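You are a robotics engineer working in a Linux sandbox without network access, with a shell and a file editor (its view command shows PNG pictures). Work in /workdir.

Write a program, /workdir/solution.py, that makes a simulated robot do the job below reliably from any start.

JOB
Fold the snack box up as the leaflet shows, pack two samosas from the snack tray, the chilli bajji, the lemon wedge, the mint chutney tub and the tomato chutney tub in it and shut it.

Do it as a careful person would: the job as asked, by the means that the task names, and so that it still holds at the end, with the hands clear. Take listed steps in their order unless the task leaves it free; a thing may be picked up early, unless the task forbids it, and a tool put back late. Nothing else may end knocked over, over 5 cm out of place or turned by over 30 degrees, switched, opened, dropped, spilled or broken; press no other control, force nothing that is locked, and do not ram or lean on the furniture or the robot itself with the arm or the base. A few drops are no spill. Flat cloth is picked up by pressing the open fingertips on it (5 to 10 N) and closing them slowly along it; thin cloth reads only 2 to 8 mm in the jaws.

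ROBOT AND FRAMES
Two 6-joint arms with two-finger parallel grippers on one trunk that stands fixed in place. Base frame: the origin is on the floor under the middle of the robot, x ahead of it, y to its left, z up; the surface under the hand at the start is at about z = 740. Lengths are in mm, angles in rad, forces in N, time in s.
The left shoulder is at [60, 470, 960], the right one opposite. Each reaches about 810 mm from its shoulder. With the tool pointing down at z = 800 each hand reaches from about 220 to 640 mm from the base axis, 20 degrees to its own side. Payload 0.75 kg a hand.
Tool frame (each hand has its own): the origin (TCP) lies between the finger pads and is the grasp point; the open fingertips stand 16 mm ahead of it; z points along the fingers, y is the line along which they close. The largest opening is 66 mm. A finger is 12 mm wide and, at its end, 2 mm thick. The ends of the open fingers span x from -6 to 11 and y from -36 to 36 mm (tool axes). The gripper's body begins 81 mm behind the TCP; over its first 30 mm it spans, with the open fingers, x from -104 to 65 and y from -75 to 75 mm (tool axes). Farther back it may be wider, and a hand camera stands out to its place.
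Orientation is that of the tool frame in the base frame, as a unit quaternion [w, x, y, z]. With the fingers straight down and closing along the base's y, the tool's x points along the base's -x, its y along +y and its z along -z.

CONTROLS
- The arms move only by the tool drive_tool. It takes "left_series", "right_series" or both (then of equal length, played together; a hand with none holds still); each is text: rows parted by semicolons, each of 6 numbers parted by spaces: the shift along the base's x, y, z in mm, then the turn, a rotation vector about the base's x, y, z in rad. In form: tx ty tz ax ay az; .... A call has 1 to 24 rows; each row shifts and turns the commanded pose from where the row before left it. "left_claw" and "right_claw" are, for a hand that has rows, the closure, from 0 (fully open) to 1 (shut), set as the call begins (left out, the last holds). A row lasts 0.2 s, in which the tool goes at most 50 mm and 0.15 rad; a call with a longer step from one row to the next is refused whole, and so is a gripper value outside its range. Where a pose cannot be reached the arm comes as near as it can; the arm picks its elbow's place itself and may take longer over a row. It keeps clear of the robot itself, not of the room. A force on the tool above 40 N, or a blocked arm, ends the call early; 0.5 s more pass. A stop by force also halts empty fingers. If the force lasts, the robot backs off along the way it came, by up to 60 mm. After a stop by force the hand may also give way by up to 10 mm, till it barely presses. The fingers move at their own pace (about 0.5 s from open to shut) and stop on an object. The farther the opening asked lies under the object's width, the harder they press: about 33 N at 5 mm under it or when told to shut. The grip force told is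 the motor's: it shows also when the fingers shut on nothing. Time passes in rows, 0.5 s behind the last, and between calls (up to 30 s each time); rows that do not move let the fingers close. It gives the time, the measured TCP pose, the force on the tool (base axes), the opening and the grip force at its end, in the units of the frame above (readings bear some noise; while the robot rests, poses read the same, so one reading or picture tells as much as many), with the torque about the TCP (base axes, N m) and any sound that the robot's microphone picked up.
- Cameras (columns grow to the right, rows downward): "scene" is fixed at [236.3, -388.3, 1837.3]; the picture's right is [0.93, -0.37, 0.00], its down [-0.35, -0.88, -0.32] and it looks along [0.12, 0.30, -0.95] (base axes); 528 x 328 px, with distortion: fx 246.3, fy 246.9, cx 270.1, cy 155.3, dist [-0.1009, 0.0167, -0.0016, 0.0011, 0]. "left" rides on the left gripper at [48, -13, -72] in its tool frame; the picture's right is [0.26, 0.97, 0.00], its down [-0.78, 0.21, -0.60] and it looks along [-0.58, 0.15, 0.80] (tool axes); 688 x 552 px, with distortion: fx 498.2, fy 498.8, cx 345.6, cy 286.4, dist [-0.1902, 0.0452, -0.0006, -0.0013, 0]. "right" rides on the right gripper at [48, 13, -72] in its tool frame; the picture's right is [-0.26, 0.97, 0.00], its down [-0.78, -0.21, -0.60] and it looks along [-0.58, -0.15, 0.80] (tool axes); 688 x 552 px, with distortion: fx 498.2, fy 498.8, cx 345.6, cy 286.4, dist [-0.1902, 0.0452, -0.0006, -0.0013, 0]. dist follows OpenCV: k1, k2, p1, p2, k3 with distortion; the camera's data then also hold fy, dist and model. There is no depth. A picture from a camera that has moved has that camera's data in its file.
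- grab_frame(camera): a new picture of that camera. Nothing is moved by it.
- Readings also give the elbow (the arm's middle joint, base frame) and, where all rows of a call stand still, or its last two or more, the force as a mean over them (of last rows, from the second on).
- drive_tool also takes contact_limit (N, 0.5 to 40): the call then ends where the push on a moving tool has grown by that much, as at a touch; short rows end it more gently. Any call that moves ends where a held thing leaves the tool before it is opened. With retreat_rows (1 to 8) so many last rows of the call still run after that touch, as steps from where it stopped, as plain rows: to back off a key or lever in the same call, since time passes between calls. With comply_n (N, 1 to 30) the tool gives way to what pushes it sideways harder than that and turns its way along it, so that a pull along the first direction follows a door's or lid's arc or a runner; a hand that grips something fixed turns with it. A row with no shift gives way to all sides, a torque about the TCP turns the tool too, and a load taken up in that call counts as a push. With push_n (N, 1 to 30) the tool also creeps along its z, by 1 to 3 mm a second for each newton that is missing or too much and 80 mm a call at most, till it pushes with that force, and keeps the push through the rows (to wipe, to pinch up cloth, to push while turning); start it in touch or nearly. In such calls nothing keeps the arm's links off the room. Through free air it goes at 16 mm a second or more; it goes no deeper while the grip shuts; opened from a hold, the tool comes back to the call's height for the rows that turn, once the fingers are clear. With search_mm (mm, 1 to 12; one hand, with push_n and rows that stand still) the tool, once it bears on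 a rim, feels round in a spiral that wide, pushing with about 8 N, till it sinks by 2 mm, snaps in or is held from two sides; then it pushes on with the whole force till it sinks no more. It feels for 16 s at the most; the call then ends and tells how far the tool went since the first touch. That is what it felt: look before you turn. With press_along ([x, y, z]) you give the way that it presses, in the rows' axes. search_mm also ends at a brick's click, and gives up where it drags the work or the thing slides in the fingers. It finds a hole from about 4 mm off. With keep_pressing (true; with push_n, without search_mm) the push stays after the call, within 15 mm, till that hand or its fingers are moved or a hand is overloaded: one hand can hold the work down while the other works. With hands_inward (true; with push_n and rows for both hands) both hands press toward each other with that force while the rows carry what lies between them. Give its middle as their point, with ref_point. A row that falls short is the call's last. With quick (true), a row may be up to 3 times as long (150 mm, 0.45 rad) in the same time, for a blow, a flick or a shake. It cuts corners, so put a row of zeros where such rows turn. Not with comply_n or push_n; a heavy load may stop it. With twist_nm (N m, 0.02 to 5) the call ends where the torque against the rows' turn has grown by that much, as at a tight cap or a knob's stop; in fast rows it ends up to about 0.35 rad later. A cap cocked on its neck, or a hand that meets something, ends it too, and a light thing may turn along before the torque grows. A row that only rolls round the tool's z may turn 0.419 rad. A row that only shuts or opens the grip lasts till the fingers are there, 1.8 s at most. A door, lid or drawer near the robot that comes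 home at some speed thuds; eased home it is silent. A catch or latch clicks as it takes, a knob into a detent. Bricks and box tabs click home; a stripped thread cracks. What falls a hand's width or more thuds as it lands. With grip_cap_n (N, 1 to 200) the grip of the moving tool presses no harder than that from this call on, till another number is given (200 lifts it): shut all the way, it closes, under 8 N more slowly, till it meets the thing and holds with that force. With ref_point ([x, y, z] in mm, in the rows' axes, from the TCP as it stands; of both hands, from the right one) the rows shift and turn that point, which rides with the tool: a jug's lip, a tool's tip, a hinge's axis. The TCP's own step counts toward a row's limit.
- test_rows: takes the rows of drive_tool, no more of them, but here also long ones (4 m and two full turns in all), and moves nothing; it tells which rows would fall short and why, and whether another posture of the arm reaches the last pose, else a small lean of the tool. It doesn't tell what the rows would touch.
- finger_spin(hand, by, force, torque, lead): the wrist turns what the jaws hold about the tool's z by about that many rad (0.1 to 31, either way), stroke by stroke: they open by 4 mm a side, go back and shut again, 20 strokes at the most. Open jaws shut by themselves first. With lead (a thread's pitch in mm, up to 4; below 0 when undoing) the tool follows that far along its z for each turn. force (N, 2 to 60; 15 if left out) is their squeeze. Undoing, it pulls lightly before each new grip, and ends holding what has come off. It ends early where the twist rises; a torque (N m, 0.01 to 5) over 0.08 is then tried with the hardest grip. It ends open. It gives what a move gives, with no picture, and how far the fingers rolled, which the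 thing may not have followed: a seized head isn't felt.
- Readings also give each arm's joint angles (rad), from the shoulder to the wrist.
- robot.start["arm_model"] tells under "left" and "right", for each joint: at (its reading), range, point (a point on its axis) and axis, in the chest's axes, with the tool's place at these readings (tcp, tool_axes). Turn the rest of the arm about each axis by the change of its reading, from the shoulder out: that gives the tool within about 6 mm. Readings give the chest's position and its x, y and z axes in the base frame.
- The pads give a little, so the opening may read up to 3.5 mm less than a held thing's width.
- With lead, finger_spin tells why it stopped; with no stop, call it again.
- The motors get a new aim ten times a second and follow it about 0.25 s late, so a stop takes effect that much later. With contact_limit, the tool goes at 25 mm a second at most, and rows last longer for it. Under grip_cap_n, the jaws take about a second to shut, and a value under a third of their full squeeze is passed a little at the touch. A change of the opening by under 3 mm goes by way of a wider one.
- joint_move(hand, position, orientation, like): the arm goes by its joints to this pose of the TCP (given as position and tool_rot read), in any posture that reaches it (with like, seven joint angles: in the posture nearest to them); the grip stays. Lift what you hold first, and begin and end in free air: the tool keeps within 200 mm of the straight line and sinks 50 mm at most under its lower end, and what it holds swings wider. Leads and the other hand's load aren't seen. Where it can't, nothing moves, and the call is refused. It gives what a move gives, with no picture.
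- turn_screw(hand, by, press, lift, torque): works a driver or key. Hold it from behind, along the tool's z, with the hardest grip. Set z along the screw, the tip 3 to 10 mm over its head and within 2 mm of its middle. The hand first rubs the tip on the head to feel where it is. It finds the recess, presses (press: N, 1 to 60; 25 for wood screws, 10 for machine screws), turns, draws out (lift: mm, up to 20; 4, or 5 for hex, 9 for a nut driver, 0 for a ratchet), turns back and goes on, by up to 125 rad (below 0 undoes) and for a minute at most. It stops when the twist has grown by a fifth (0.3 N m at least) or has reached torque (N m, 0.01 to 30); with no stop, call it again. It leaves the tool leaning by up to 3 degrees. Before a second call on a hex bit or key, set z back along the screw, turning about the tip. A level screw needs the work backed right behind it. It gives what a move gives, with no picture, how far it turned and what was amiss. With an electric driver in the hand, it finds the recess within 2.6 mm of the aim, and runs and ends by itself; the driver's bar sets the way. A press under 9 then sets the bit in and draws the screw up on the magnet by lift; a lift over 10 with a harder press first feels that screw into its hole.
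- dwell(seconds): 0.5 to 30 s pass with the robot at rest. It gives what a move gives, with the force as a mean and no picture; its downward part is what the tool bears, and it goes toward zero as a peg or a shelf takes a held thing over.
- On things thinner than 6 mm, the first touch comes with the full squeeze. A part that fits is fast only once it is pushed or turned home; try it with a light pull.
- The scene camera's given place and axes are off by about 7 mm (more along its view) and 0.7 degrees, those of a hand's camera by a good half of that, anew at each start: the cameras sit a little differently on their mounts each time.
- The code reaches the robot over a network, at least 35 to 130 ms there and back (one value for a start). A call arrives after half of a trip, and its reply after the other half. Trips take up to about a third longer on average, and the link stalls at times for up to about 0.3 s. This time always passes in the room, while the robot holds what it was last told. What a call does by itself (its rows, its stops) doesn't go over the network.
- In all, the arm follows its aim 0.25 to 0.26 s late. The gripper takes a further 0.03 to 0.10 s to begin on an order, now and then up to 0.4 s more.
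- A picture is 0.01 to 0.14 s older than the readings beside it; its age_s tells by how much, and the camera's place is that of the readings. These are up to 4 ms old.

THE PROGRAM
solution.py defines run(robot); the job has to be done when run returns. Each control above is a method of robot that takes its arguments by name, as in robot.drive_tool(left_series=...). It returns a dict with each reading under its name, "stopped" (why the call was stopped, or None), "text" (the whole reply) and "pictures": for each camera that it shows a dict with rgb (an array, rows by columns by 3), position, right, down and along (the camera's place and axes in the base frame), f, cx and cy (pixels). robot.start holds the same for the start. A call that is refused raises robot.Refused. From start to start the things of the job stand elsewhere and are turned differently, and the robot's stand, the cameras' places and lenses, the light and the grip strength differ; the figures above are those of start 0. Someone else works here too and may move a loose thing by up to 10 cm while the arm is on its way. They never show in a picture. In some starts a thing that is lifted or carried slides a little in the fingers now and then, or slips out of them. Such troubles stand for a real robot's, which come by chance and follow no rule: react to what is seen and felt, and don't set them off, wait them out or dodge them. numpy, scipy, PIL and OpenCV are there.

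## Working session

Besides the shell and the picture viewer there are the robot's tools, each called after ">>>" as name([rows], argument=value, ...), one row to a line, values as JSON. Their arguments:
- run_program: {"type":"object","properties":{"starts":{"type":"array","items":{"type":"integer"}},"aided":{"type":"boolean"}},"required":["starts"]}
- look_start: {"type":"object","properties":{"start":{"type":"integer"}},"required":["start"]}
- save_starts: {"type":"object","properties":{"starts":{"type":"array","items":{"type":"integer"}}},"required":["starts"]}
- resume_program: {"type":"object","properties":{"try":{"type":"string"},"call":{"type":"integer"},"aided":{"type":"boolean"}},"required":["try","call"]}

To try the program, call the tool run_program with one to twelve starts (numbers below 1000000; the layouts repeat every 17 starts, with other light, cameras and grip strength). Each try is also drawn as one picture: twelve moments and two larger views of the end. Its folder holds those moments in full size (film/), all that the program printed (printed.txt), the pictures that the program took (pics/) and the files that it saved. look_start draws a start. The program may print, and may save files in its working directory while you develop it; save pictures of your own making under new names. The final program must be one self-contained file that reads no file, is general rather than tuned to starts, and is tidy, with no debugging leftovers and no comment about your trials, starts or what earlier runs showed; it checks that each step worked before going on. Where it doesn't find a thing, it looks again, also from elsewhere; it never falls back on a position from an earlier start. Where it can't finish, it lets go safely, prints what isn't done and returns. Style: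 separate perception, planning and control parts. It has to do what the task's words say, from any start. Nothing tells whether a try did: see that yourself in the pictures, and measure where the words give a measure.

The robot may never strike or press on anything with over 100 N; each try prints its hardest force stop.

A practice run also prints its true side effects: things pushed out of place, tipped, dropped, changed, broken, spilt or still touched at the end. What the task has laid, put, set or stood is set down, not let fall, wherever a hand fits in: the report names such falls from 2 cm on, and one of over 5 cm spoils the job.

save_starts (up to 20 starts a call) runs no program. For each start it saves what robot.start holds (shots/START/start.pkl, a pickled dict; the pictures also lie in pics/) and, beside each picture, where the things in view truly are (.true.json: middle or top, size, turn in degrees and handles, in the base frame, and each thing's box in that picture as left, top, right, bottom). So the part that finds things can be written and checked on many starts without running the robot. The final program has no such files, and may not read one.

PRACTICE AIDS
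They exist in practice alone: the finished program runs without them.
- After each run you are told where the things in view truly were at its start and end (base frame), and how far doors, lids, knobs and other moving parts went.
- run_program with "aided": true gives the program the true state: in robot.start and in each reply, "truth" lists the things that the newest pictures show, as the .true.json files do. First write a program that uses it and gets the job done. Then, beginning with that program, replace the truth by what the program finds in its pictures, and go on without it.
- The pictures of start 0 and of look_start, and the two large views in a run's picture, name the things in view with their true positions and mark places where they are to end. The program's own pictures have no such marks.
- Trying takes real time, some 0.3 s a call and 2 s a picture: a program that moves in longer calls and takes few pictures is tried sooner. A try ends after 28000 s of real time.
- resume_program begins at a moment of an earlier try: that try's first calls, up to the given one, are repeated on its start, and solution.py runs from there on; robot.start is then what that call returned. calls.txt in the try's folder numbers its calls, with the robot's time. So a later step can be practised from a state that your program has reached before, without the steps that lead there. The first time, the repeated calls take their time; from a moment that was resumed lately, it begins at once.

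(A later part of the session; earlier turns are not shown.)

```bash
cd /workdir; cat src/e_folding.py
```

```text
# Lifting a chain of three panels by its free edge with one finger.  Each row has the angles of
# the three creases and the hand's lean (degrees), the finger's overlap with the edge, and its
# forces along and across the card.
ROLL = [(7, 0, 0, 35, 12, 0, 0), (17, 8, 7, 22, 10, 1, 4.5), (36, 8, 7, 14, 10, 1, 3.5),
        (60, 7, 6, 8, 11, 1, 3), (75, 7, 6, 6, 11, 0, 3), (90, 7, 6, 4, 10, 0, 3),
        (93, 20, 12, 0, 10, 0, 8), (93, 42, 11, 0, 10, 0, 6.5), (84, 50, 11, 0, 10, 3, 6),
        (85, 70, 11, 0, 10, 3, 6), (87, 90, 11, 0, 10, 2, 7), (87, 92, 22, 0, 10, 2, 10)]
UNROLL = [(87, 88, 20, 0, 10, 0, 3), (80, 65, 20, 0, 10, 0, 2), (60, 55, 20, 0, 10, 0, 0)]
RAISE = [(3, 0, 0, 35, 12, 0, 0), (17, 14, 3, 22, 12, 0.5, 2), (36, 12, 3, 16, 12, 0.5, 1.5),
         (60, 10, 2, 16, 14, 0, 1), (90, 9, 2, 25, 16, 0, 1), (93, 13, 3, 25, 16, 0, 2)]
LOWER = [(80, 5, 1, 0, 12, 0, 0), (62, 0, 0, 0, 12, 0, 0), (45, 0, 0, 0, 12, 0, 0)]

# Scooping up the blank's near edge: its tilt, how far under and below the edge the fingertip is,
# the hand's lean and slant, and the forces inward and upward.
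SCOOP = [(0, -7, -2.5, 19, 0, 0, 0), (0, 3.5, -1, 22, 0, 2, -1), (8, 6, 6, 29, 0, 2, 1),
         (20, 15, 8, 42, 5, 2, 2), (30, 25, 5, 45, 15, 2, 2), (36, 28, 3, 45, 15, 2, 2)]
# Setting it down with the near wall in the jaws: its tilt, the wall's slope, how far the blank
# has come toward the robot, and the force downward.
FORK = [(25, 25, 0, -0.8), (15, 35, 0, 1), (7, 50, 12, 2), (2, 62, 30, 3), (0, 70, 50, 3)]
PRISE_ANGLE = rad(35)
SIDE_PUSH = rad(150)
TWIST = rad(150)

# Turning the inner wall down with the jaws astride the front: the inner fingertip's place (x, z),
# the opening, the hand's tilt, and the forces along x and z.  CATCH does the same for an inner
# wall that has sprung back level.
TURN_DOWN = [(135, 75, 54, 0, 0, 0), (87, 73, 54, 0, -1, -1), (60, 60, 54, 0, 0, -3),
             (57, 50, 52, 0, 1, -6), (57, 38, 50, 0, 2, -12), (62, 27, 44, 0, 3, -10),
             (68, 19, 36, 6, 3, -8), (75, 15, 28, 10, 3, -6)]
CATCH = [(90, 63, 56, -35, 0, 0), (53, 62, 56, -35, -4, 0), (55, 47, 46, -20, -4, -2),
         (58, 32, 42, -4, -1, -6), (66, 19, 34, 6, 2, -7), (74, 15, 28, 10, 3, -6)]

# Getting the jaws astride the lid and a wing: how far in from the wing's crease the fingertips
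# are, how far the outer one is from the lid, and the force inward.
SQUEEZE = [(-28, 4, 0), (-8, 3, 0), (24, 2, 2.0)]
SQUEEZE_OPENING = 35.0

# Swinging the lid over with a finger's back: the angles of the back wall and the lid, how far up
# the lid the finger is, the hand's lean, and the forces across and along the lid.
SWING = [(38, 0, 168, 65, 0, 0), (60, 3, 168, 58, 0.6, 0), (88, 8, 164, 50, 1, 0.5),
         (91, 20, 158, 45, 3, 1.5), (91, 40, 145, 35, 2.5, 2)]
SWING_ON = [(91, 55, 100, 22, 2.5, 1.5), (90, 62, 62, 16, 3.5, 2), (89, 65, 44, 16, 4, 2),
            (89, 66, 44, 40, 4, 0)]
# Bending the flap in behind the front wall: the angles of the lid and the flap, and the force.
TUCK = [(66, 52, 0), (70, 70, 2), (72, 88, 3.5), (75, 104, 5), (79, 104, 5), (82, 102, 5)]
NEST = 58.0                     # the opening at which one finger is on the lid, the other behind it


def sweep(start, end, step):
    return np.linspace(start, end, int(abs(end - start) / rad(step)) + 2)


def with_midpoints(rows):
    rows = np.array(rows, float)
    return np.insert(rows, range(1, len(rows)), (rows[1:] + rows[:-1]) / 2, 0)


class FoldPlanner(Planner):
    """The strokes that fold the box, as poses and the forces to exert at them."""

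    # ---- the first wall, from a blank that lies flat ----------------------------------

    def fork(self):
        s = self.near()
        return Bite(side_wall(s), -45 * s, rad(20), rad(15) * s, -s)

    def tilted(self, tilt, bend=0.0, shift=0.0):
        """The blank's frames when it is lifted about its far crease."""
        s = self.near()
        hinge = turned_about(PANELS[side_wall(-s)].pivot, EX * s * tilt)
        return panel_frames(self.world.box() @ frame(p=(0, s * shift, 0)) @ hinge, {side_wall(s): bend})

    def prise_place(self):
        """Where along the box its near edge is lifted, so that both hands reach their places."""
        return np.clip(20 - self.near() * self.world.box()[1, 3], -30, 58)

    def prising(self, angle, beyond=0.0):
        """The pose in which a fingertip bears on the near edge of the tilted blank."""
        s, reach = self.near(), 2 * HALF + WALL + beyond
        R = rot(EX * s * 0.8 * angle) @ oriented(vec(0.2, -0.12 * s, -1), EY)
        tip = vec(self.prise_place(), s * (reach * np.cos(angle) - HALF), 1 + reach * np.sin(angle))
        return self.world.box() @ placed(tip, R, self.fork().trailing_tip(OPEN))

    def prise_stroke(self, start, end):
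        angles = sweep(start, end, 5)
        return ([self.prising(a) for a in angles],
                [self.box_way(*rot(EX * self.near() * a) @ [0, -9 * self.near(), 1]) for a in angles])

    def prise_hold(self):
        """The pose that holds the far wall down.  It leaves room for the motors' aims too, for
        the robot keeps these apart, and they lie beyond the hands that push."""
        s, raised = self.near(), box_cloud(self.tilted(rad(36)))
        way = [shifted(self.prising(rad(4)), self.box_way(0, -58 * s, 45)), self.prising(PRISE_ANGLE),
               self.scoop_stroke()[0][-1]]
        return self.press(HANDS[s < 0], [(self.prise_place() + ahead, -114 * s) for ahead in (15, 28, 40)],
                          np.vstack([raised[raised[:, 2] > TABLE_Z + 14], hands_cloud(way, OPEN)]))

    def scoop_stroke(self):
        bite, poses, forces = self.fork(), [], []
        for tilt, under, below, lean, slant, inward, upward in SCOOP:
            tip = apply(bite.crease(self.tilted(rad(tilt))), [0, bite.width - under, -CARD / 2 - below])
            R = bite.crease(self.tilted(0.0))[:3, :3] @ bite.axes(rad(90 - lean), rad(slant) * self.near())
            poses.append(placed(tip, R, bite.trailing_tip(OPEN)))
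            forces.append(self.box_way(0, -inward * self.near(), upward))
        return poses, forces

    def fork_stroke(self, opening=None):
        return ([self.fork().holding(self.tilted(rad(tilt), rad(slope - tilt), shift), opening)
                 for tilt, slope, shift, _ in FORK], [-row[3] * EZ for row in FORK])

    def after_fork(self):
        return self.world.box() @ frame(p=(0, self.near() * FORK[-1][2], 0))

    # ---- pushing a wall over ---------------------------------------------------------

    def push_stroke(self, bite, start, end, kept, clear=0.0):
        """Push a wall on with the trailing finger, the fingers about down."""
        poses, forces = [], []
        for angle in sweep(start, end, 8):
            frames = self.world.frames(**{bite.name: angle})
            lean, overlap, grab = (np.interp(angle, rad([20, 50, 85]), values) for values in
                                   (rad([12, 10, 4]), (7.5, 9, 13), (4, 3, 0)))
            poses.append(bite.pushing(frames, np.pi / 2 - angle - lean, overlap, clear))
            forces.append(bite.crease(frames)[:3, :3]
                          @ [0, -grab, crease_moment(angle, kept) / (bite.width - 5)])
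        return poses, forces

    def choose_push(self, name, deepest):
        """The hand and the bite that push a wall over from where it rests."""
        angle, card, fixtures = self.world.angle(name), box_cloud(self.world.frames()), self.fixtures()

        def room(choice):
            hand, bite = choice
            poses = self.push_stroke(bite, angle, deepest, angle)[0]
            return self.room(hand, [shifted(poses[0], 35 * EZ)] + poses[::4], OPEN, fixtures, card)

        return best(((slant ** 2, (hand, Bite(name, along, 0.0, slant, flip))) for hand, along, slant, flip
                     in product(HANDS, (45, -45), rad([0, 18, -18, 32, -32]), (1, -1))),
                    room, 20, "push a side up")

    # ---- twisting small flaps --------------------------------------------------------

    def twist_stroke(self, bite, start, end):
        return [bite.pinching(self.world.frames(**{bite.name: a})) for a in sweep(start, end, 15)]

    def _pinches(self, hand, name):
        """Ways to pinch an ear, a wing or the lid's flap, with their costs."""
        panel = PANELS[name]
        for flip in (1, -1):
            if "ear" in name:
                crease = crease_frame(self.world.frames(), name)
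                upward, outward = np.sign(crease[2, 0]), rot_z(bearing_of(hand, crease[:3, 3]))
                for sway in rad([0, 4, 8]):
                    yield 4 * sway, Bite(name, 6 * upward, 0.0, -np.pi / 2 * upward, flip, 33,
                                         rot(-sway * outward[:, 1]))
            elif "wing" in name:
                for slant in rad([55, 65, 75]):
                    yield slant - rad(55), Bite(name, (-296 - panel.pivot[0]) * panel.axis[0], 0.0,
                                                slant * panel.axis[0], flip, 27)
            else:
                for along, slant in product((0, 40, -40), rad([0, 20, -20, 40, -40, 55, -55])):
                    yield abs(along) / 200 + abs(slant) / 2, Bite(name, along, 0.0, slant, flip, 17)

    def choose_twist(self, hand, name, deepest):
        avoid = np.vstack([self.fixtures(), self.other_arm(hand)])

        def room(bite):
            poses = self.twist_stroke(bite, self.world.angle(name), deepest)
            return self.room(hand, [drawn_back(poses[0], 35)] + poses, 0, avoid)

        return best(self._pinches(hand, name), room, 25, "turn the " + name.strip("+-"))

    def squeeze_stroke(self, name, flip):
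        """With the jaws astride the lid's end, push a wing over until its edge is between them."""
        lid, panel = self.world.frames()["lid"], PANELS[name]
        return ([lid @ placed(panel.pivot * EY - inward * panel.out + vec(-286, 0, SQUEEZE_OPENING / 2 - below),
                              oriented(EX, flip * EZ)) for inward, below, _ in SQUEEZE],
                [-force * lid[:3, :3] @ panel.out for _, _, force in SQUEEZE])

    # ---- the front and the back ------------------------------------------------------

    def edge_stroke(self, bite, rows):
        poses, forces = [], []
        for *angles, lean, overlap, grab, force in with_midpoints(rows):
            frames = self.world.frames(**dict(zip(lineage(bite.name)[::-1], rad(angles))))
            poses.append(bite.pushing(frames, rad(90 - sum(angles) - lean), overlap))
            forces.append(bite.crease(frames)[:3, :3] @ [0, -grab, force])
        return poses, forces

    def before_edge(self, bite, rows, outward, upward):
        """The stroke's first pose, but short of the edge."""
        return shifted(self.edge_stroke(bite, rows[:2])[0][0],
                       self.box_way(*PANELS[bite.name].out) * outward + upward * EZ)

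    def edge_room(self, hand, bite, rows, avoid):
        way = [self.before_edge(bite, rows, 16, 2)] + self.edge_stroke(bite, rows)[0][::2]
        return min(self.room(hand, way[:2], OPEN, avoid), self.room(hand, way, OPEN))

    def edge_bites(self, name):
        """Ways to get a finger under the blank's front or back end, with their costs."""
        alongs = (0,) if name == "inner" else (20, -20, 50, -50)
        return [(slant ** 2 + abs(along) / 200, Bite(name, along, 0.0, slant, flip))
                for along, slant, flip in product(alongs, rad([0, 15, -15]), (1, -1))]

    def choose_edge(self, hand, name, rows):
        fixtures = self.fixtures()
        return best(self.edge_bites(name), lambda bite: self.edge_room(hand, bite, rows, fixtures), 20,
                    "get under the blank's end")

    def either_way_round(self, hand, poses_for, what):
        """Of the hand's two ways round, 1 and -1, the one with more room for some poses."""
        other = self.other_arm(hand)
        return best([(0, 1), (0, -1)], lambda flip: self.room(hand, poses_for(flip), 30, other), 40, what)

    def astride(self, flip, x, z, opening, tilt=0.0):
        """The pose with the jaws astride the front wall and the inner fingertip at (x, z)."""
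        R = rot_y(-rad(tilt)) @ oriented(-EZ, flip * EX)
        return self.world.box() @ placed(vec(x, 0, z), R, TIP - [0, flip * opening / 2, 0])

    def on_front_wall(self, flip, z):
        return self.world.box() @ placed(vec(89, 0, z), oriented(-EZ, flip * EY))

    # ---- the lid ---------------------------------------------------------------------

    def lid_frames(self, back, lid, flap=52):
        return self.world.frames(back=rad(back), lid=rad(lid), flap=rad(flap))

    def behind_lid(self, flip, back, lid, up, lean, clear=0.0, opening=OPEN):
        point = apply(self.lid_frames(back, lid)["lid"], [-HALF - WALL - up, 0, -1 - clear])
        R = self.world.box()[:3, :3] @ rot_y(-rad(lean)) @ oriented(-EZ, flip * EX)
        return placed(point, R, TIP + [0, flip * (opening / 2 + 1), 0])

    def swing_stroke(self, flip, rows):
        return ([self.behind_lid(flip, *row[:4]) for row in rows],
                [self.lid_frames(*row[:2])["lid"][:3, :3] @ [row[5], 0, row[4]] for row in rows])

    def nested(self, flip, lid, lean):
        return self.behind_lid(flip, 90, lid, 44, lean, opening=NEST)

    def lid_cloud(self, back, lid):
        frames = self.lid_frames(back, lid, np.degrees(self.world.angle("flap")))
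        return box_cloud({name: T for name, T in frames.items() if "lid" in lineage(name)})

    def before_flap(self, flip, lid, flap, clear=0.0):
        point = apply(self.lid_frames(90, lid, flap)["flap"], PANELS["flap"].pivot * EX - [26, 0, 2 + clear])
        return placed(point, self.world.box()[:3, :3] @ rot_y(rad(45)) @ oriented(-EZ, flip * EX))

    def on_lid(self, flip, x, z):
        return self.world.box() @ placed(vec(x, 0, z), rot_y(rad(30)) @ oriented(-EZ, flip * EX))

    # ---- where to work ---------------------------------------------------------------

    def footprint(self, zone=NOTHING):
        """Points on the table under the box as it is folded, and in a zone, in the box's frame."""
        return np.vstack([box_cloud(panel_frames(np.eye(4), self.world.angles())), zone]) * [1, 1, 0]

    def _work_place(self, xs, ys, ideal, room, zone=NOTHING):
        """A place for the box, and the points on the table that it needs free to get and be there.

        With the box supposed at a place, room(points) tells how well the hands can work on it.
        Tubs count against a place only as a cost, for they can be set aside.
        """
        here, tubs = self.world.box(), [thing for thing in self.things if thing.kind is TUB]
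        fixed, loose = self.fixtures(tubs), np.vstack([NOTHING] + [tub.cloud()[::3] for tub in tubs])
        card, needed = (cKDTree(self.footprint(extra)[:, :2]) for extra in (NOTHING, zone))

        def gap(place, points):
            return min(tree.query(apply(inverse(T), points)[:, :2])[0].min(initial=99)
                       for tree, T in ((needed, place), (card, blend(here, place, 0.5))))

        def room_at(place):
            least = gap(place, fixed) - 4
            with self.world.supposing(place):
                return least if least <= 0 else min(least, room(fixed))

        places = [(0.25 + np.hypot(x - ideal[0], y - ideal[1]) / 150 + abs(turn), on_table(x, y, np.pi / 2 + turn))
                  for x, y, turn in product(xs, ys, rad([0, 6, -6]))]
        if (xs[0] - 6 < here[0, 3] < xs[-1] + 8 and ys[0] - 6 < here[1, 3] < ys[-1] + 6
                and abs(yaw_of(here) - rad(90)) < rad(9)):
            places.append((0.0, here))
        place = best([(cost + 0.5 * (gap(T, loose) < (3 if T is here else 10)), T) for cost, T in places],
                     room_at, 9, "make room for the work")
        return place, np.vstack([apply(place, self.footprint(zone))] + [
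            apply(blend(here, place, u), self.footprint()) for u in (0.3, 0.65)])

    def blank_place(self):
        def room(_):
            least = min(self.room("right", poses, 40) for poses in (
                [self.prising(0), self.prising(PRISE_ANGLE)], self.scoop_stroke()[0][1::2], self.fork_stroke()[0][::2]))
            with suppress(Trouble):
                return least if least <= 0 or self.prise_hold() is not None else 0
            return 0

        return self._work_place((422, 430, 440), range(-90, 71, 10), (430, 20), room,
                                self.footprint() + [0, FORK[-1][2], 0])

    def _twist_room(self, hand, name):
        strokes = (self.twist_stroke(bite, 0, TWIST) for _, bite in self._pinches(hand, name))
        return max(self.room(hand, [drawn_back(poses[0], 35)] + poses[::2], 0) for poses in strokes)

    def front_ears_place(self):
        return self._work_place((350, 365, 380, 395), range(-70, 81, 10), self.world.box()[:2, 3],
                                lambda _: min(self._twist_room("left", "front ear" + s) for s in "+-"))

    def front_wall_place(self):
        def room(fixed):
            return max(self.edge_room("left", bite, ROLL, fixed) for _, bite in self.edge_bites("inner")) - 3

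        return self._work_place((350, 365, 380, 395), range(-90, 81, 10), self.world.box()[:2, 3], room)

    def back_place(self):
        behind = np.mgrid[-425:-360:10, -10:51:10, :1].reshape(3, -1).T

        def room(_):
            ear = self._twist_room("right", "back ear-")
            with self.world.supposing(back=rad(39), lid=rad(2)):
                return min(ear, self._twist_room("right", "wing-") - 5)

        return self._work_place((365, 380, 390), range(-10, 41, 10), (378, 20), room, behind)
```

```bash
cd /workdir; cat src/c_control.py; cat dev/lg.sh; bash dev/lg.sh 060_start2 297 322; bash dev/lg.sh 060_start0 369 430
```

```text
# ======================================================================================
# Control
# ======================================================================================

STIFFNESS = vec(76, 265, 227, 33, 60, 10.4)          # of the joints, N m per rad
SAG = rad([0, 0.168, 0.205, 0.8, 0.765, 0])         # per N m of the arm's weight
PLAY = rad([0.29, 0.093, 0.4, 0.1, 0.05, 0.2])      # how far a joint trails its aim by friction
PLAY_UNDER_LOAD = rad([0, 0.092, 0, 0, 0, 0])       # and how that grows, per N m
ROW_TIME, MOST_ROWS = 0.2, 24


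def joint_loads(hand, q, push):
    """Torques on the joints from the arm's weight, and from exerting push at the fingertips."""
    T, points, axes = arm_chain(hand, q)
    top, elbow, wrist = points[1:4]
    masses = [(0.79, top + (elbow - top) * 0.62, 2), (0.32, elbow + (wrist - elbow) * 0.35, 3),
              (0.41, elbow + (wrist - elbow) * 0.83, 4), (0.715, wrist + T[:3, 2] * 99, 6)]
    weight = np.zeros(6)
    for mass, centre, joints in masses:
        weight[:joints] -= 9.81e-3 * mass * np.cross(axes, centre - points)[:joints, 2]
    return weight, -(np.cross(apply(T, TIP) - points, push) * axes).sum(1) / 1000


def aim_for(hand, q, push, trend=0.0):
    """The pose that the motors must aim at for the joints to be at q with this push."""
    weight, load = joint_loads(hand, q, push)
    play = PLAY + PLAY_UNDER_LOAD * abs(weight + load)
    return forward(hand, q - SAG * weight - load / STIFFNESS + trend * play)


class Arm:
    """Leads one soft arm along true poses, making up for its joints' sag, friction and errors."""

    def __init__(self, rig, hand):
        self.rig, self.world, self.hand = rig, rig.world, hand
        self.read(rig.robot.start)
        self.start_afresh()

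    def start_afresh(self):
        self.goal = self.q.copy()                   # where the joints should be
        self.aim = forward(self.hand, self.q)       # what the motors were last told
        self.push = np.zeros(3)                     # force that the fingertips should exert
        self.trend = np.zeros(6)                    # the way each joint last went
        self.trust = 0                              # how often the aim has been checked

    def take_up(self, q, push):
        """After a stop the motors aim at wherever the arm then was: give them a known aim again."""
        self.row(q, push)
        x, y, z, w = Rotation.from_matrix(self.aim[:3, :3]).as_quat()
        with suppress(self.rig.robot.Refused):
            reply = self.rig.robot.joint_move(hand=self.hand, position=self.aim[:3, 3].tolist(),
                                              orientation=[w, x, y, z], like=np.insert(q, 2, 0).tolist())
            self.rig.note(reply)
            if not reply["stopped"]:
                return
        self.start_afresh()

    def read(self, reply):
        hand = self.hand
        w, x, y, z = reply[hand + "_tool_rot"]
        angles = np.delete(np.array(reply[hand + "_joint angles"], float), 2)
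        T = frame(Rotation.from_quat([x, y, z, w]).as_matrix(), reply[hand + "_position"])
        q = joints_for(hand, T)
        self.q = angles if q is None or abs(q - angles).max() > 0.2 else q
        self.opening = float(reply[hand + "_gripper_width"])
        self.squeeze = float(reply[hand + "_grip_force"])

    def pose(self):
        return self.world.tool(self.hand, self.q)

    def target(self):
        return self.world.tool(self.hand, self.goal)

    def tip(self):
        return apply(self.pose(), TIP)

    def lag(self):
        """How far the fingertips are from where they should be."""
        return apply(self.target(), TIP) - self.tip()

    def exerted(self):
        """The force that the fingertips exert, reckoned from how far the joints trail."""
        J = np.array([joint_loads(self.hand, self.q, e)[1] / STIFFNESS for e in np.eye(3)]).T
        return self.push + np.linalg.lstsq(J, self.q - self.goal, rcond=None)[0]

    def through(self, stations, speed=200, push=None, claw=None):
        """A move through joint readings; push is a force, or one for each station."""
        pushes = np.broadcast_to(np.zeros(3) if push is None else push, (len(stations), 3))
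        states, cost = [np.r_[self.goal, self.push]], [0.0]
        T = forward(self.hand, self.goal)
        for state in np.c_[np.array(stations), pushes]:
            first = states[-1]
            for u in np.linspace(0, 1, int(abs(state - first)[:6].max() / 0.03) + 2)[1:]:
                states.append(first + (state - first) * u)
                change = states[-1] - states[-2]
                before, T = T, forward(self.hand, states[-1][:6])
                shift, turn = step_between(before, T)
                cost.append(cost[-1] + 1e-6 + max(
                    np.linalg.norm(shift) / (speed * ROW_TIME),
                    np.linalg.norm(turn) / min(0.12, 0.03 + speed * 0.0008),
                    abs(change[:6]).max() / 0.16, np.linalg.norm(change[6:]) / 3.0))
        return Move(self, np.array(states), np.array(cost), claw, speed > 45)

    def along(self, poses, speed=50, push=None, claw=None):
        """A move through true poses in straight lines."""
        stations, pushes = [], []
        wanted = np.broadcast_to(np.zeros(3) if push is None else push, (len(poses), 3))
        before, first = self.target(), self.push
        for T, last in zip(poses, wanted):
            shift, turn = step_between(before, T)
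            count = int(max(np.linalg.norm(shift) / 12, np.linalg.norm(turn) / 0.08)) + 1
            for u in np.linspace(0, 1, count + 1)[1:]:
                stations.append(self.world.readings_for(self.hand, blend(before, T, u)))
                pushes.append(first + (last - first) * u)
            before, first = T, last
        if any(q is None for q in stations):
            raise Trouble("a pose is out of the %s arm's reach" % self.hand)
        return self.through(stations, speed, np.array(pushes), claw)

    def row(self, q, push):
        """The row that brings the joints to q with this push."""
        weight, load = joint_loads(self.hand, q, push)
        before = joint_loads(self.hand, self.goal, self.push)[1]
        play = PLAY + PLAY_UNDER_LOAD * abs(weight + load)
        change = q - self.goal - (load - before) / STIFFNESS
        self.trend = np.clip(self.trend + change / (0.1 * play), -1, 1)
        aim = aim_for(self.hand, q, push, self.trend)
        row = np.concatenate(step_between(self.aim, aim))
        self.aim, self.goal, self.push = aim, q, push
        return " ".join("%.5f" % v for v in row)

    def follow(self, poses, speed=50, push=None, claw=None, **options):
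        return self.rig.play(self.along(poses, speed, push, claw), **options)

    def grip(self, opening, **options):
        return self.rig.play(self.through([self.goal], push=self.push, claw=opening), **options)

    def learn(self):
        """In free air, whatever keeps the tool off its goal is an error in the aim on record."""
        gain = max(1 / (1 + self.trust), 0.4)
        shift, turn = step_between(forward(self.hand, self.goal), forward(self.hand, self.q))
        self.aim = frame(rot(gain * turn) @ self.aim[:3, :3], self.aim[:3, 3] + gain * shift)
        self.goal = self.goal + gain * (self.q - self.goal)
        self.trust += 1

    def settle(self, T, within=1.0, tries=3):
        """Bring the tool to a pose in free air."""
        for _ in range(tries):
            self.learn()
            if np.linalg.norm(self.tip() - apply(T, TIP)) < within:
                break
            self.follow([T], 40)

    def look(self):
        picture = self.rig.robot.grab_frame(camera=self.hand)["pictures"][self.hand]
        q = joints_for(self.hand, given_camera_pose(picture) @ inverse(nominal_mount(self.hand)))
        return View(self.hand, picture, self.q if q is None else q, self.opening)


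class Move:
    """Joint goals and pushes of one arm, with the number of rows that each may be reached in."""

    def __init__(self, arm, states, cost, claw, brisk):
        self.arm, self.states, self.cost, self.claw, self.brisk = arm, states, cost, claw, brisk

    def row(self, share):
        state = np.array([np.interp(share * self.cost[-1], self.cost, c) for c in self.states.T])
        return self.arm.row(state[:6], state[6:])

    def rest(self):
        """What is left of the move from where the arm stands."""
        left = self.states[abs(self.states[:, :6] - self.arm.q).max(1).argmin():]
        self.arm.take_up(self.arm.q, left[0, 6:])
        return self.arm.through(left[:, :6], 45, left[:, 6:], self.claw)


class Rig:
    """Both arms."""

    def __init__(self, robot, world):
        self.robot, self.world = robot, world
        self.arms = {hand: Arm(self, hand) for hand in HANDS}
        self.clicks = 0                 # how many have been heard

    def note(self, reply):
        for arm in self.arms.values():
            arm.read(reply)
        self.clicks += sum(line.count("click") for line in reply["text"].split("\n") if "heard" in line)

    def wait(self, seconds):
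        self.note(self.robot.dwell(seconds=seconds))

    def play(self, *moves, carrying=False, **options):
        """Play moves together; brisk ones begin and end softly.

        Card that slides out of the jaws ends nothing, unless the hand is carrying it.
        """
        count = int(np.ceil(max(move.cost[-1] for move in moves)))
        marks = np.arange(1.0, count + 1)
        if count > 1 and any(move.brisk for move in moves):
            marks = np.r_[0.35, marks[:-1], count - vec(0.45, 0.15, 0)]
        for move in moves:
            if move.claw is not None:
                options[move.arm.hand + "_claw"] = float(np.clip(1 - move.claw / OPEN, 0, 1))
        for chunk in np.array_split(marks / count, -(-len(marks) // MOST_ROWS)):
            series = {move.arm.hand + "_series": ";".join(move.row(share) for share in chunk)
                      for move in moves}
            reply = self.robot.drive_tool(**series, **options)
            self.note(reply)
            if reply["stopped"] or "short by" in reply["text"]:
                for arm in self.arms.values():
                    if all(arm is not move.arm for move in moves):
                        arm.take_up(arm.goal, arm.push)
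                if "left the tool" in reply["text"] and not carrying:
                    return self.play(*(move.rest() for move in moves), carrying=True, **options)
                for move in moves:
                    move.arm.take_up(move.arm.q, np.zeros(3))
                raise Trouble("an arm was held up (%s)" % (reply["stopped"] or "out of reach"))
#!/bin/bash
# lg.sh run_start fromCall toCall [width]
awk -v a=$2 -v b=$3 '{n=substr($1,2)+0} n>=a && n<=b' /workdir/runs/$1*/dbg.txt | grep -v -e "stops so far" -e "best look" -e " things " -e "best hold" | cut -c1-${4:-170}
[297] ==== STEP 10 fold the lid's wings and flap in wall 1139 cpu 17
[299] hold l [-20.   1.   4.] lag [ 0.2 -0.5 -0.1] ex [  1.   1. -25.] w 0.0 sq 26
[301] look r 122/133 at 388 21 87 err 0.5 -0.7 0.1  | Rside=92
[301] best turn the wing room 6 cost 0.35
[305] pinch r [-249.  119.  130.] lag [ 0.2 -0.3  0. ] ex [-1.  1.  2.] w 1.9 sq 33
[307] pinch r [-239.   77.  141.] lag [ 1.7 -6.   2.1] ex [ 2. -3.  1.] w 2.0 sq 33
[312] best squeeze a wing room 40 cost 0.00
[314] over r [-232.   75.  132.] lag [-0.  -6.6  1.8] ex [ 1. -5. -0.] w 35.0 sq 1
[316] squeezed r [-232.   71.  133.] lag [ 0.  -3.1  1.1] ex [ 2. -4. -0.] w 12.1 sq 6
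[321] look r 101/150 at 395 27 93 err -0.1 -1.3 0.1 b=39 lid=1 wing+=78 | flap=-7
[321] TROUBLE the wing+ stands at only 78 degrees
[369] ==== STEP 10 fold the lid's wings and flap in wall 1193 cpu 20
[371] hold l [-19.   2.   5.] lag [-0.8 -1.7 -0.9] ex [ -1.  -1. -27.] w 0.0 sq 26
[373] look r 133/143 at 385 6 89 err -1.2 2.6 0.5  | Rside=91
[373] best turn the wing room 24 cost 0.35
[376] pinch r [-249.  118.  129.] lag [0.  1.  0.7] ex [-1.  1.  2.] w 1.7 sq 33
[378] pinch r [-238.   73.  142.] lag [ 0.4 -1.9  1. ] ex [ 1. -1.  1.] w 1.8 sq 33
[383] best squeeze a wing room 40 cost 0.00
[385] over r [-232.   70.  134.] lag [-0.6 -1.6  0.3] ex [-2. -1.  2.] w 35.6 sq 2
[387] squeezed r [-233.   65.  134.] lag [0.7 3.4 0.2] ex [-0. -1.  2.] w 9.3 sq 4
[388]    ! stopped in row 1 (right hand): the held thing left the tool; the commanded pose is now the measured one
[395] look r 139/159 at 386 7 90 err -0.0 2.8 0.7 flap=-5 wing+=102 wing-=2 | flap=-7
[395] best turn the wing room 25 cost 0.17
[398] pinch r [-248. -119.  129.] lag [-1.8 -0.6 -0.3] ex [-1.  0.  0.] w 1.7 sq 33
[400] pinch r [-239.  -72.  140.] lag [-0.3  0.5  1.4] ex [-1.  2.  2.] w 1.8 sq 33
[405] best squeeze a wing room 40 cost 0.00
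[407] over r [-235.  -69.  133.] lag [ 1.4  1.4 -0.7] ex [ 1.  1. -2.] w 35.5 sq 2
[409] squeezed r [-233.  -66.  133.] lag [-1.1 -1.9 -0.8] ex [ 0.  1. -0.] w 10.1 sq 2
[414] look r 129/152 at 386 7 89 err -0.4 2.7 0.4 wing-=101 | 
[414] best turn the flap room 21 cost 0.00
[417] pinch r [-286.   -0.  161.] lag [-0.1  0.   0.6] ex [-0.  1. -0.] w 1.8 sq 33
[418] pinch r [-258.   -1.  162.] lag [-1.6  1.   1.3] ex [-1.  1.  1.] w 1.9 sq 33
[428] look r 148/158 at 386 7 89 err 0.2 2.6 0.3 flap=57 fear-=93 wing-=100 | flap=53 Lwing=99 Rwing=100
[429] ==== STEP 11 pack a samosa wall 1380 cpu 23
[429] best move the samosa room 7 cost 0.00
```

```bash
cd /workdir; for k in 1 4 5 6 7 10 11 12 13; do echo "-- $k"; grep -e " over r" -e "squeezed" runs/060_start$k/dbg.txt | head -8 | cut -c1-100; done; sed -n 1,140p src/a_geometry.py
```

```text
-- 1
[333] over r [-236.   71.  131.] lag [ 2.2 -2.6  1.5] ex [ 2. -3. -0.] w 35.3 sq 1
[335] squeezed r [-235.   66.  133.] lag [ 1.4  1.7 -0.1] ex [ 2. -3. -0.] w 10.4 sq 0
[357] over r [-240.   69.  124.] lag [-0.6 -1.3  1. ] ex [-1. -2.  0.] w 42.3 sq 5
[359] squeezed r [-243.   64.  125.] lag [ 2.   4.4 -0.5] ex [ 1. -1. -1.] w 8.4 sq 0
[381] over r [-238.   69.  127.] lag [-1.8 -0.7  0.2] ex [-1. -2.  0.] w 35.4 sq 2
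[383] squeezed r [-238.   66.  126.] lag [-1.5  1.6  0.6] ex [-2. -1.  1.] w 34.0 sq 21
[405] over r [-242.   69.  123.] lag [-0.5 -1.4  0.5] ex [-0. -2. -0.] w 35.5 sq 3
[407] squeezed r [-242.   67.  123.] lag [0.  1.3 1. ] ex [-1. -0.  1.] w 34.4 sq 19
-- 4
[297] over r [-233.   65.  135.] lag [ 0.9  3.6 -0.8] ex [-1.  0.  0.] w 34.7 sq 0
[299] squeezed r [-233.   63.  135.] lag [ 0.8  5.3 -0.6] ex [-0.  0.  0.] w 9.8 sq 0
[321] over r [-228.   69.  137.] lag [-0.3 -1.2  1.2] ex [-1. -2.  1.] w 35.3 sq 2
[323] squeezed r [-229.   64.  137.] lag [1.1 4.4 1.1] ex [-0. -0.  0.] w 9.0 sq 0
[343] over r [-228.  -63.  135.] lag [-3.7 -5.5  0.3] ex [-1. -0. -0.] w 35.2 sq 0
[345] squeezed r [-228.  -62.  135.] lag [-3.6 -6.3  0.2] ex [-1.  0. -0.] w 9.8 sq 0
[367] over r [-221.  -64.  142.] lag [-3.5 -3.8 -0.2] ex [-0. -0. -0.] w 35.2 sq 0
[369] squeezed r [-220.  -63.  142.] lag [-4.2 -5.1 -0. ] ex [-1. -0.  0.] w 10.2 sq 0
-- 5
[360] over r [-232.   71.  133.] lag [-1.2 -2.9  0.2] ex [-0. -4.  0.] w 36.1 sq 2
[362] squeezed r [-233.   66.  133.] lag [-0.3  2.3  0.5] ex [-3.  0.  2.] w 9.8 sq 4
[379] over r [-239.  -70.  131.] lag [ 2.9  1.7 -0.3] ex [ 2.  2. -1.] w 35.6 sq 2
[381] squeezed r [-237.  -67.  132.] lag [ 1.6 -0.9 -1.2] ex [ 2.  1. -1.] w 33.0 sq 24
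[403] over r [-242.  -72.  130.] lag [ 4.6  4.  -0.7] ex [ 2.  3. -1.] w 34.8 sq 0
[429] over r [-230.  -68.  137.] lag [ 0.8 -0.3 -0.4] ex [ 1.  2. -1.] w 35.4 sq 1
[431] squeezed r [-229.  -63.  137.] lag [-0.8 -5.  -0.4] ex [ 1. -1. -1.] w 8.7 sq 2
-- 6
[374] over r [-234.   71.  130.] lag [-0.5 -2.5  1.6] ex [-2. -2.  1.] w 35.3 sq 3
[376] squeezed r [-236.   63.  132.] lag [ 1.7  4.8 -0.4] ex [ 1. -0. -1.] w 8.8 sq 0
[398] over r [-230.   71.  134.] lag [-1.6 -2.5  0.8] ex [-2. -2.  2.] w 35.7 sq 2
[400] squeezed r [-230.   68.  135.] lag [-1.1  0.4  0.7] ex [-2. -1.  1.] w 34.0 sq 20
[422] over r [-236.   63.  132.] lag [ 1.7  5.1 -0.1] ex [ 1. -0. -1.] w 35.3 sq 0
[424] squeezed r [-236.   62.  132.] lag [ 1.7  6.6 -0.4] ex [1. 0. 0.] w 10.1 sq 1
[446] over r [-231.   64.  135.] lag [2.2 4.6 2.3] ex [-0.  1.  1.] w 35.1 sq 0
[448] squeezed r [-230.   62.  136.] lag [1.3 6.  1.1] ex [-1.  1.  1.] w 10.1 sq 0
-- 7
[380] over r [-231.   71.  133.] lag [-0.7 -2.7  1.3] ex [-1. -3.  0.] w 35.7 sq 2
[382] squeezed r [-232.   67.  133.] lag [-0.5  0.9  1. ] ex [-2. -0.  1.] w 33.5 sq 22
[404] over r [-235.   71.  130.] lag [-0.6 -2.7  1.1] ex [-0. -3.  0.] w 35.7 sq 3
[406] squeezed r [-235.   68.  130.] lag [-0.1  0.5  1.8] ex [-2. -1.  2.] w 34.4 sq 23
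[428] over r [-236.   70.  128.] lag [-1.2 -1.4  0.7] ex [-2. -2.  2.] w 35.7 sq 2
[430] squeezed r [-236.   67.  129.] lag [-1.   1.1  0.4] ex [-3. -0.  2.] w 34.1 sq 23
[452] over r [-238.   71.  127.] lag [-0.8 -2.5  0.9] ex [ 0. -3. -0.] w 36.1 sq 3
[454] squeezed r [-238.   68.  127.] lag [-0.5  0.5  0.8] ex [-1. -1. -0.] w 34.3 sq 22
-- 10
[333] over r [-235.   66.  133.] lag [ 0.9  2.3 -0.8] ex [ 0. -1. -1.] w 36.6 sq 0
[335] squeezed r [-235.   64.  134.] lag [ 0.8  4.1 -1.8] ex [ 0. -0. -1.] w 9.7 sq 0
[357] over r [-233.   62.  135.] lag [1.8 6.3 0.3] ex [0. 0. 1.] w 35.1 sq 0
[359] squeezed r [-232.   61.  136.] lag [ 1.5  7.2 -0.1] ex [1. 0. 1.] w 10.2 sq 0
-- 11
[324] over r [-235.   66.  132.] lag [1.5 1.9 0.8] ex [-0. -0.  0.] w 48.7 sq 0
[326] squeezed r [-235.   63.  133.] lag [ 1.8  4.9 -0.5] ex [ 2. -1. -1.] w 9.7 sq 0
[348] over r [-231.   65.  136.] lag [1.3 3.6 0.8] ex [-0. -0.  2.] w 34.6 sq 0
[350] squeezed r [-231.   62.  136.] lag [1.  5.7 0.1] ex [-1.  1.  2.] w 9.5 sq 1
[372] over r [-229.   71.  136.] lag [-0.4 -2.6  1.4] ex [ 0. -4.  0.] w 35.7 sq 3
[374] squeezed r [-230.   64.  136.] lag [0.8 3.9 1.1] ex [-1.  0.  2.] w 13.6 sq 2
[394] over r [-229.  -63.  134.] lag [-3.1 -4.9  0.7] ex [-0.  0.  1.] w 35.1 sq 1
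[396] squeezed r [-229.  -63.  135.] lag [-3.5 -5.6 -0.3] ex [-0. -0. -1.] w 10.4 sq 1
-- 12
[530] over r [-230.   72.  133.] lag [-1.8 -3.4  1.3] ex [-4. -1.  3.] w 35.4 sq 2
[532] squeezed r [-231.   68.  133.] lag [-1.   0.1  1.6] ex [-4. -0.  3.] w 33.3 sq 32
[554] over r [-234.   70.  130.] lag [-0.3 -1.7  1.8] ex [-1. -2.  0.] w 39.0 sq 5
[556] squeezed r [-236.   64.  131.] lag [1.6 4.5 1.2] ex [-2.  1.  2.] w 9.7 sq 0
[578] over r [-230.   63.  138.] lag [ 0.5  4.8 -0.7] ex [-1.  0.  1.] w 34.7 sq 0
[580] squeezed r [-230.   62.  138.] lag [ 1.   6.  -0.5] ex [-2.  1.  2.] w 9.8 sq 0
[602] over r [-228.   71.  136.] lag [-0.5 -3.   1.4] ex [-1. -3.  0.] w 35.4 sq 2
[604] squeezed r [-229.   68.  136.] lag [-0.1  0.2  1.3] ex [-1. -2. -1.] w 33.1 sq 29
-- 13
[487] over r [-232.   64.  136.] lag [ 1.6  3.7 -0.7] ex [-0.  0. -0.] w 34.9 sq 0
[489] squeezed r [-232.   62.  137.] lag [ 1.7  5.8 -1.2] ex [-0.  1.  1.] w 9.9 sq 0
[511] over r [-228.   64.  139.] lag [ 1.1  4.1 -1. ] ex [-0. -0.  1.] w 35.1 sq 0
[513] squeezed r [-228.   62.  139.] lag [ 1.2  6.  -0.3] ex [-0.  0.  1.] w 10.1 sq 0
[535] over r [-227.   63.  140.] lag [ 1.3  5.1 -0.1] ex [ 1. -0. -2.] w 34.7 sq 0
[537] squeezed r [-227.   61.  141.] lag [ 1.3  6.8 -1. ] ex [ 2. -1. -2.] w 9.3 sq 0
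[559] over r [-224.   72.  140.] lag [-1.9 -3.6 -0. ] ex [-3. -2.  2.] w 35.7 sq 2
[561] squeezed r [-224.   69.  140.] lag [-1.8 -0.7 -0.5] ex [-3. -0.  1.] w 33.5 sq 21
"""Fold a roll-end snack box, pack it and shut it with two soft arms.

The file has five parts: geometry (arms, cameras, the box), perception, control,
planning (poses and paths) and the job itself.  Lengths are in mm, angles in rad
unless a name or a comment says degrees.
"""
from contextlib import contextmanager, suppress
from functools import cache, partial
from itertools import product

import cv2
import numpy as np
from scipy.ndimage import map_coordinates
from scipy.optimize import least_squares
from scipy.spatial import ConvexHull, cKDTree
from scipy.spatial.transform import Rotation

# ======================================================================================
# Geometry
# ======================================================================================

HANDS = ("left", "right")
SIDE = {"left": -1, "right": 1}
OTHER = {"left": "right", "right": "left"}
TABLE_Z = 740.0
EX, EY, EZ = np.eye(3)
NOTHING = np.zeros((0, 3))
rad = np.radians


class Trouble(Exception):
    """A step that could not be done."""


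def vec(*values):
    return np.array(values, float)


def unit(v):
    return np.asarray(v, float) / np.linalg.norm(v)


def wrap(angle):
    return (angle + np.pi) % (2 * np.pi) - np.pi


def rot_y(a):
    c, s = np.cos(a), np.sin(a)
    return np.array([[c, 0, s], [0, 1.0, 0], [-s, 0, c]])


def rot_z(a):
    c, s = np.cos(a), np.sin(a)
    return np.array([[c, -s, 0], [s, c, 0], [0, 0, 1.0]])


def rot(rotvec):
    return cv2.Rodrigues(np.asarray(rotvec, float))[0]


def rotvec(R):
    return Rotation.from_matrix(R).as_rotvec()


def oriented(z, y):
    """Tool axes with the fingers along z, closing as nearly along y as can be."""
    z = unit(z)
    y = unit(y - z * (z @ y))
    return np.array([np.cross(y, z), y, z]).T


def frame(R=None, p=(0, 0, 0)):
    T = np.eye(4)
    if R is not None:
        T[:3, :3] = R
    T[:3, 3] = p
    return T


def inverse(T):
    return frame(T[:3, :3].T, -T[:3, :3].T @ T[:3, 3])


def apply(T, points):
    return np.asarray(points, float) @ T[:3, :3].T + T[:3, 3]


def shifted(T, shift):
    return frame(T[:3, :3], T[:3, 3] + shift)


def yaw_of(T):
    return np.arctan2(T[1, 0], T[0, 0])


def on_table(x, y, yaw):
    return frame(rot_z(yaw), (x, y, TABLE_Z))


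def turned_about(point, turn):
    R = rot(turn)
    return frame(R, point - R @ point)


def step_between(A, B):
    """Shift and rotation vector, in base axes, that take pose A to pose B."""
    return B[:3, 3] - A[:3, 3], rotvec(B[:3, :3] @ A[:3, :3].T)


def blend(A, B, u):
    shift, turn = step_between(A, B)
    return frame(rot(turn * u) @ A[:3, :3], A[:3, 3] + shift * u)


# ---- arms ----------------------------------------------------------------------------

UPPER_ARM = vec(60, 0, 300)
FOREARM = 300.0
WRIST_TO_TCP = 200.0
OPEN = 66.0                     # largest opening of the jaws
TIP = vec(3.5, 0, 16)           # the middle between the fingertips, in the tool frame


def shoulder(hand):
    return vec(60, -470 * SIDE[hand], 960)


def bearing_of(hand, point):
    """The direction in which a point lies from a shoulder."""
    return np.arctan2(*(point - shoulder(hand))[1::-1])


def arm_chain(hand, q):
    """Tool pose, and a point and the axis of each of the six joints."""
    s = SIDE[hand]
    waist = rot_z(s * q[0])
    upper = waist @ rot_y(q[1])
    fore = upper @ rot_y(q[2])
    rolled = fore @ rot_z(s * q[3])
    pitched = rolled @ rot_y(q[4])
```

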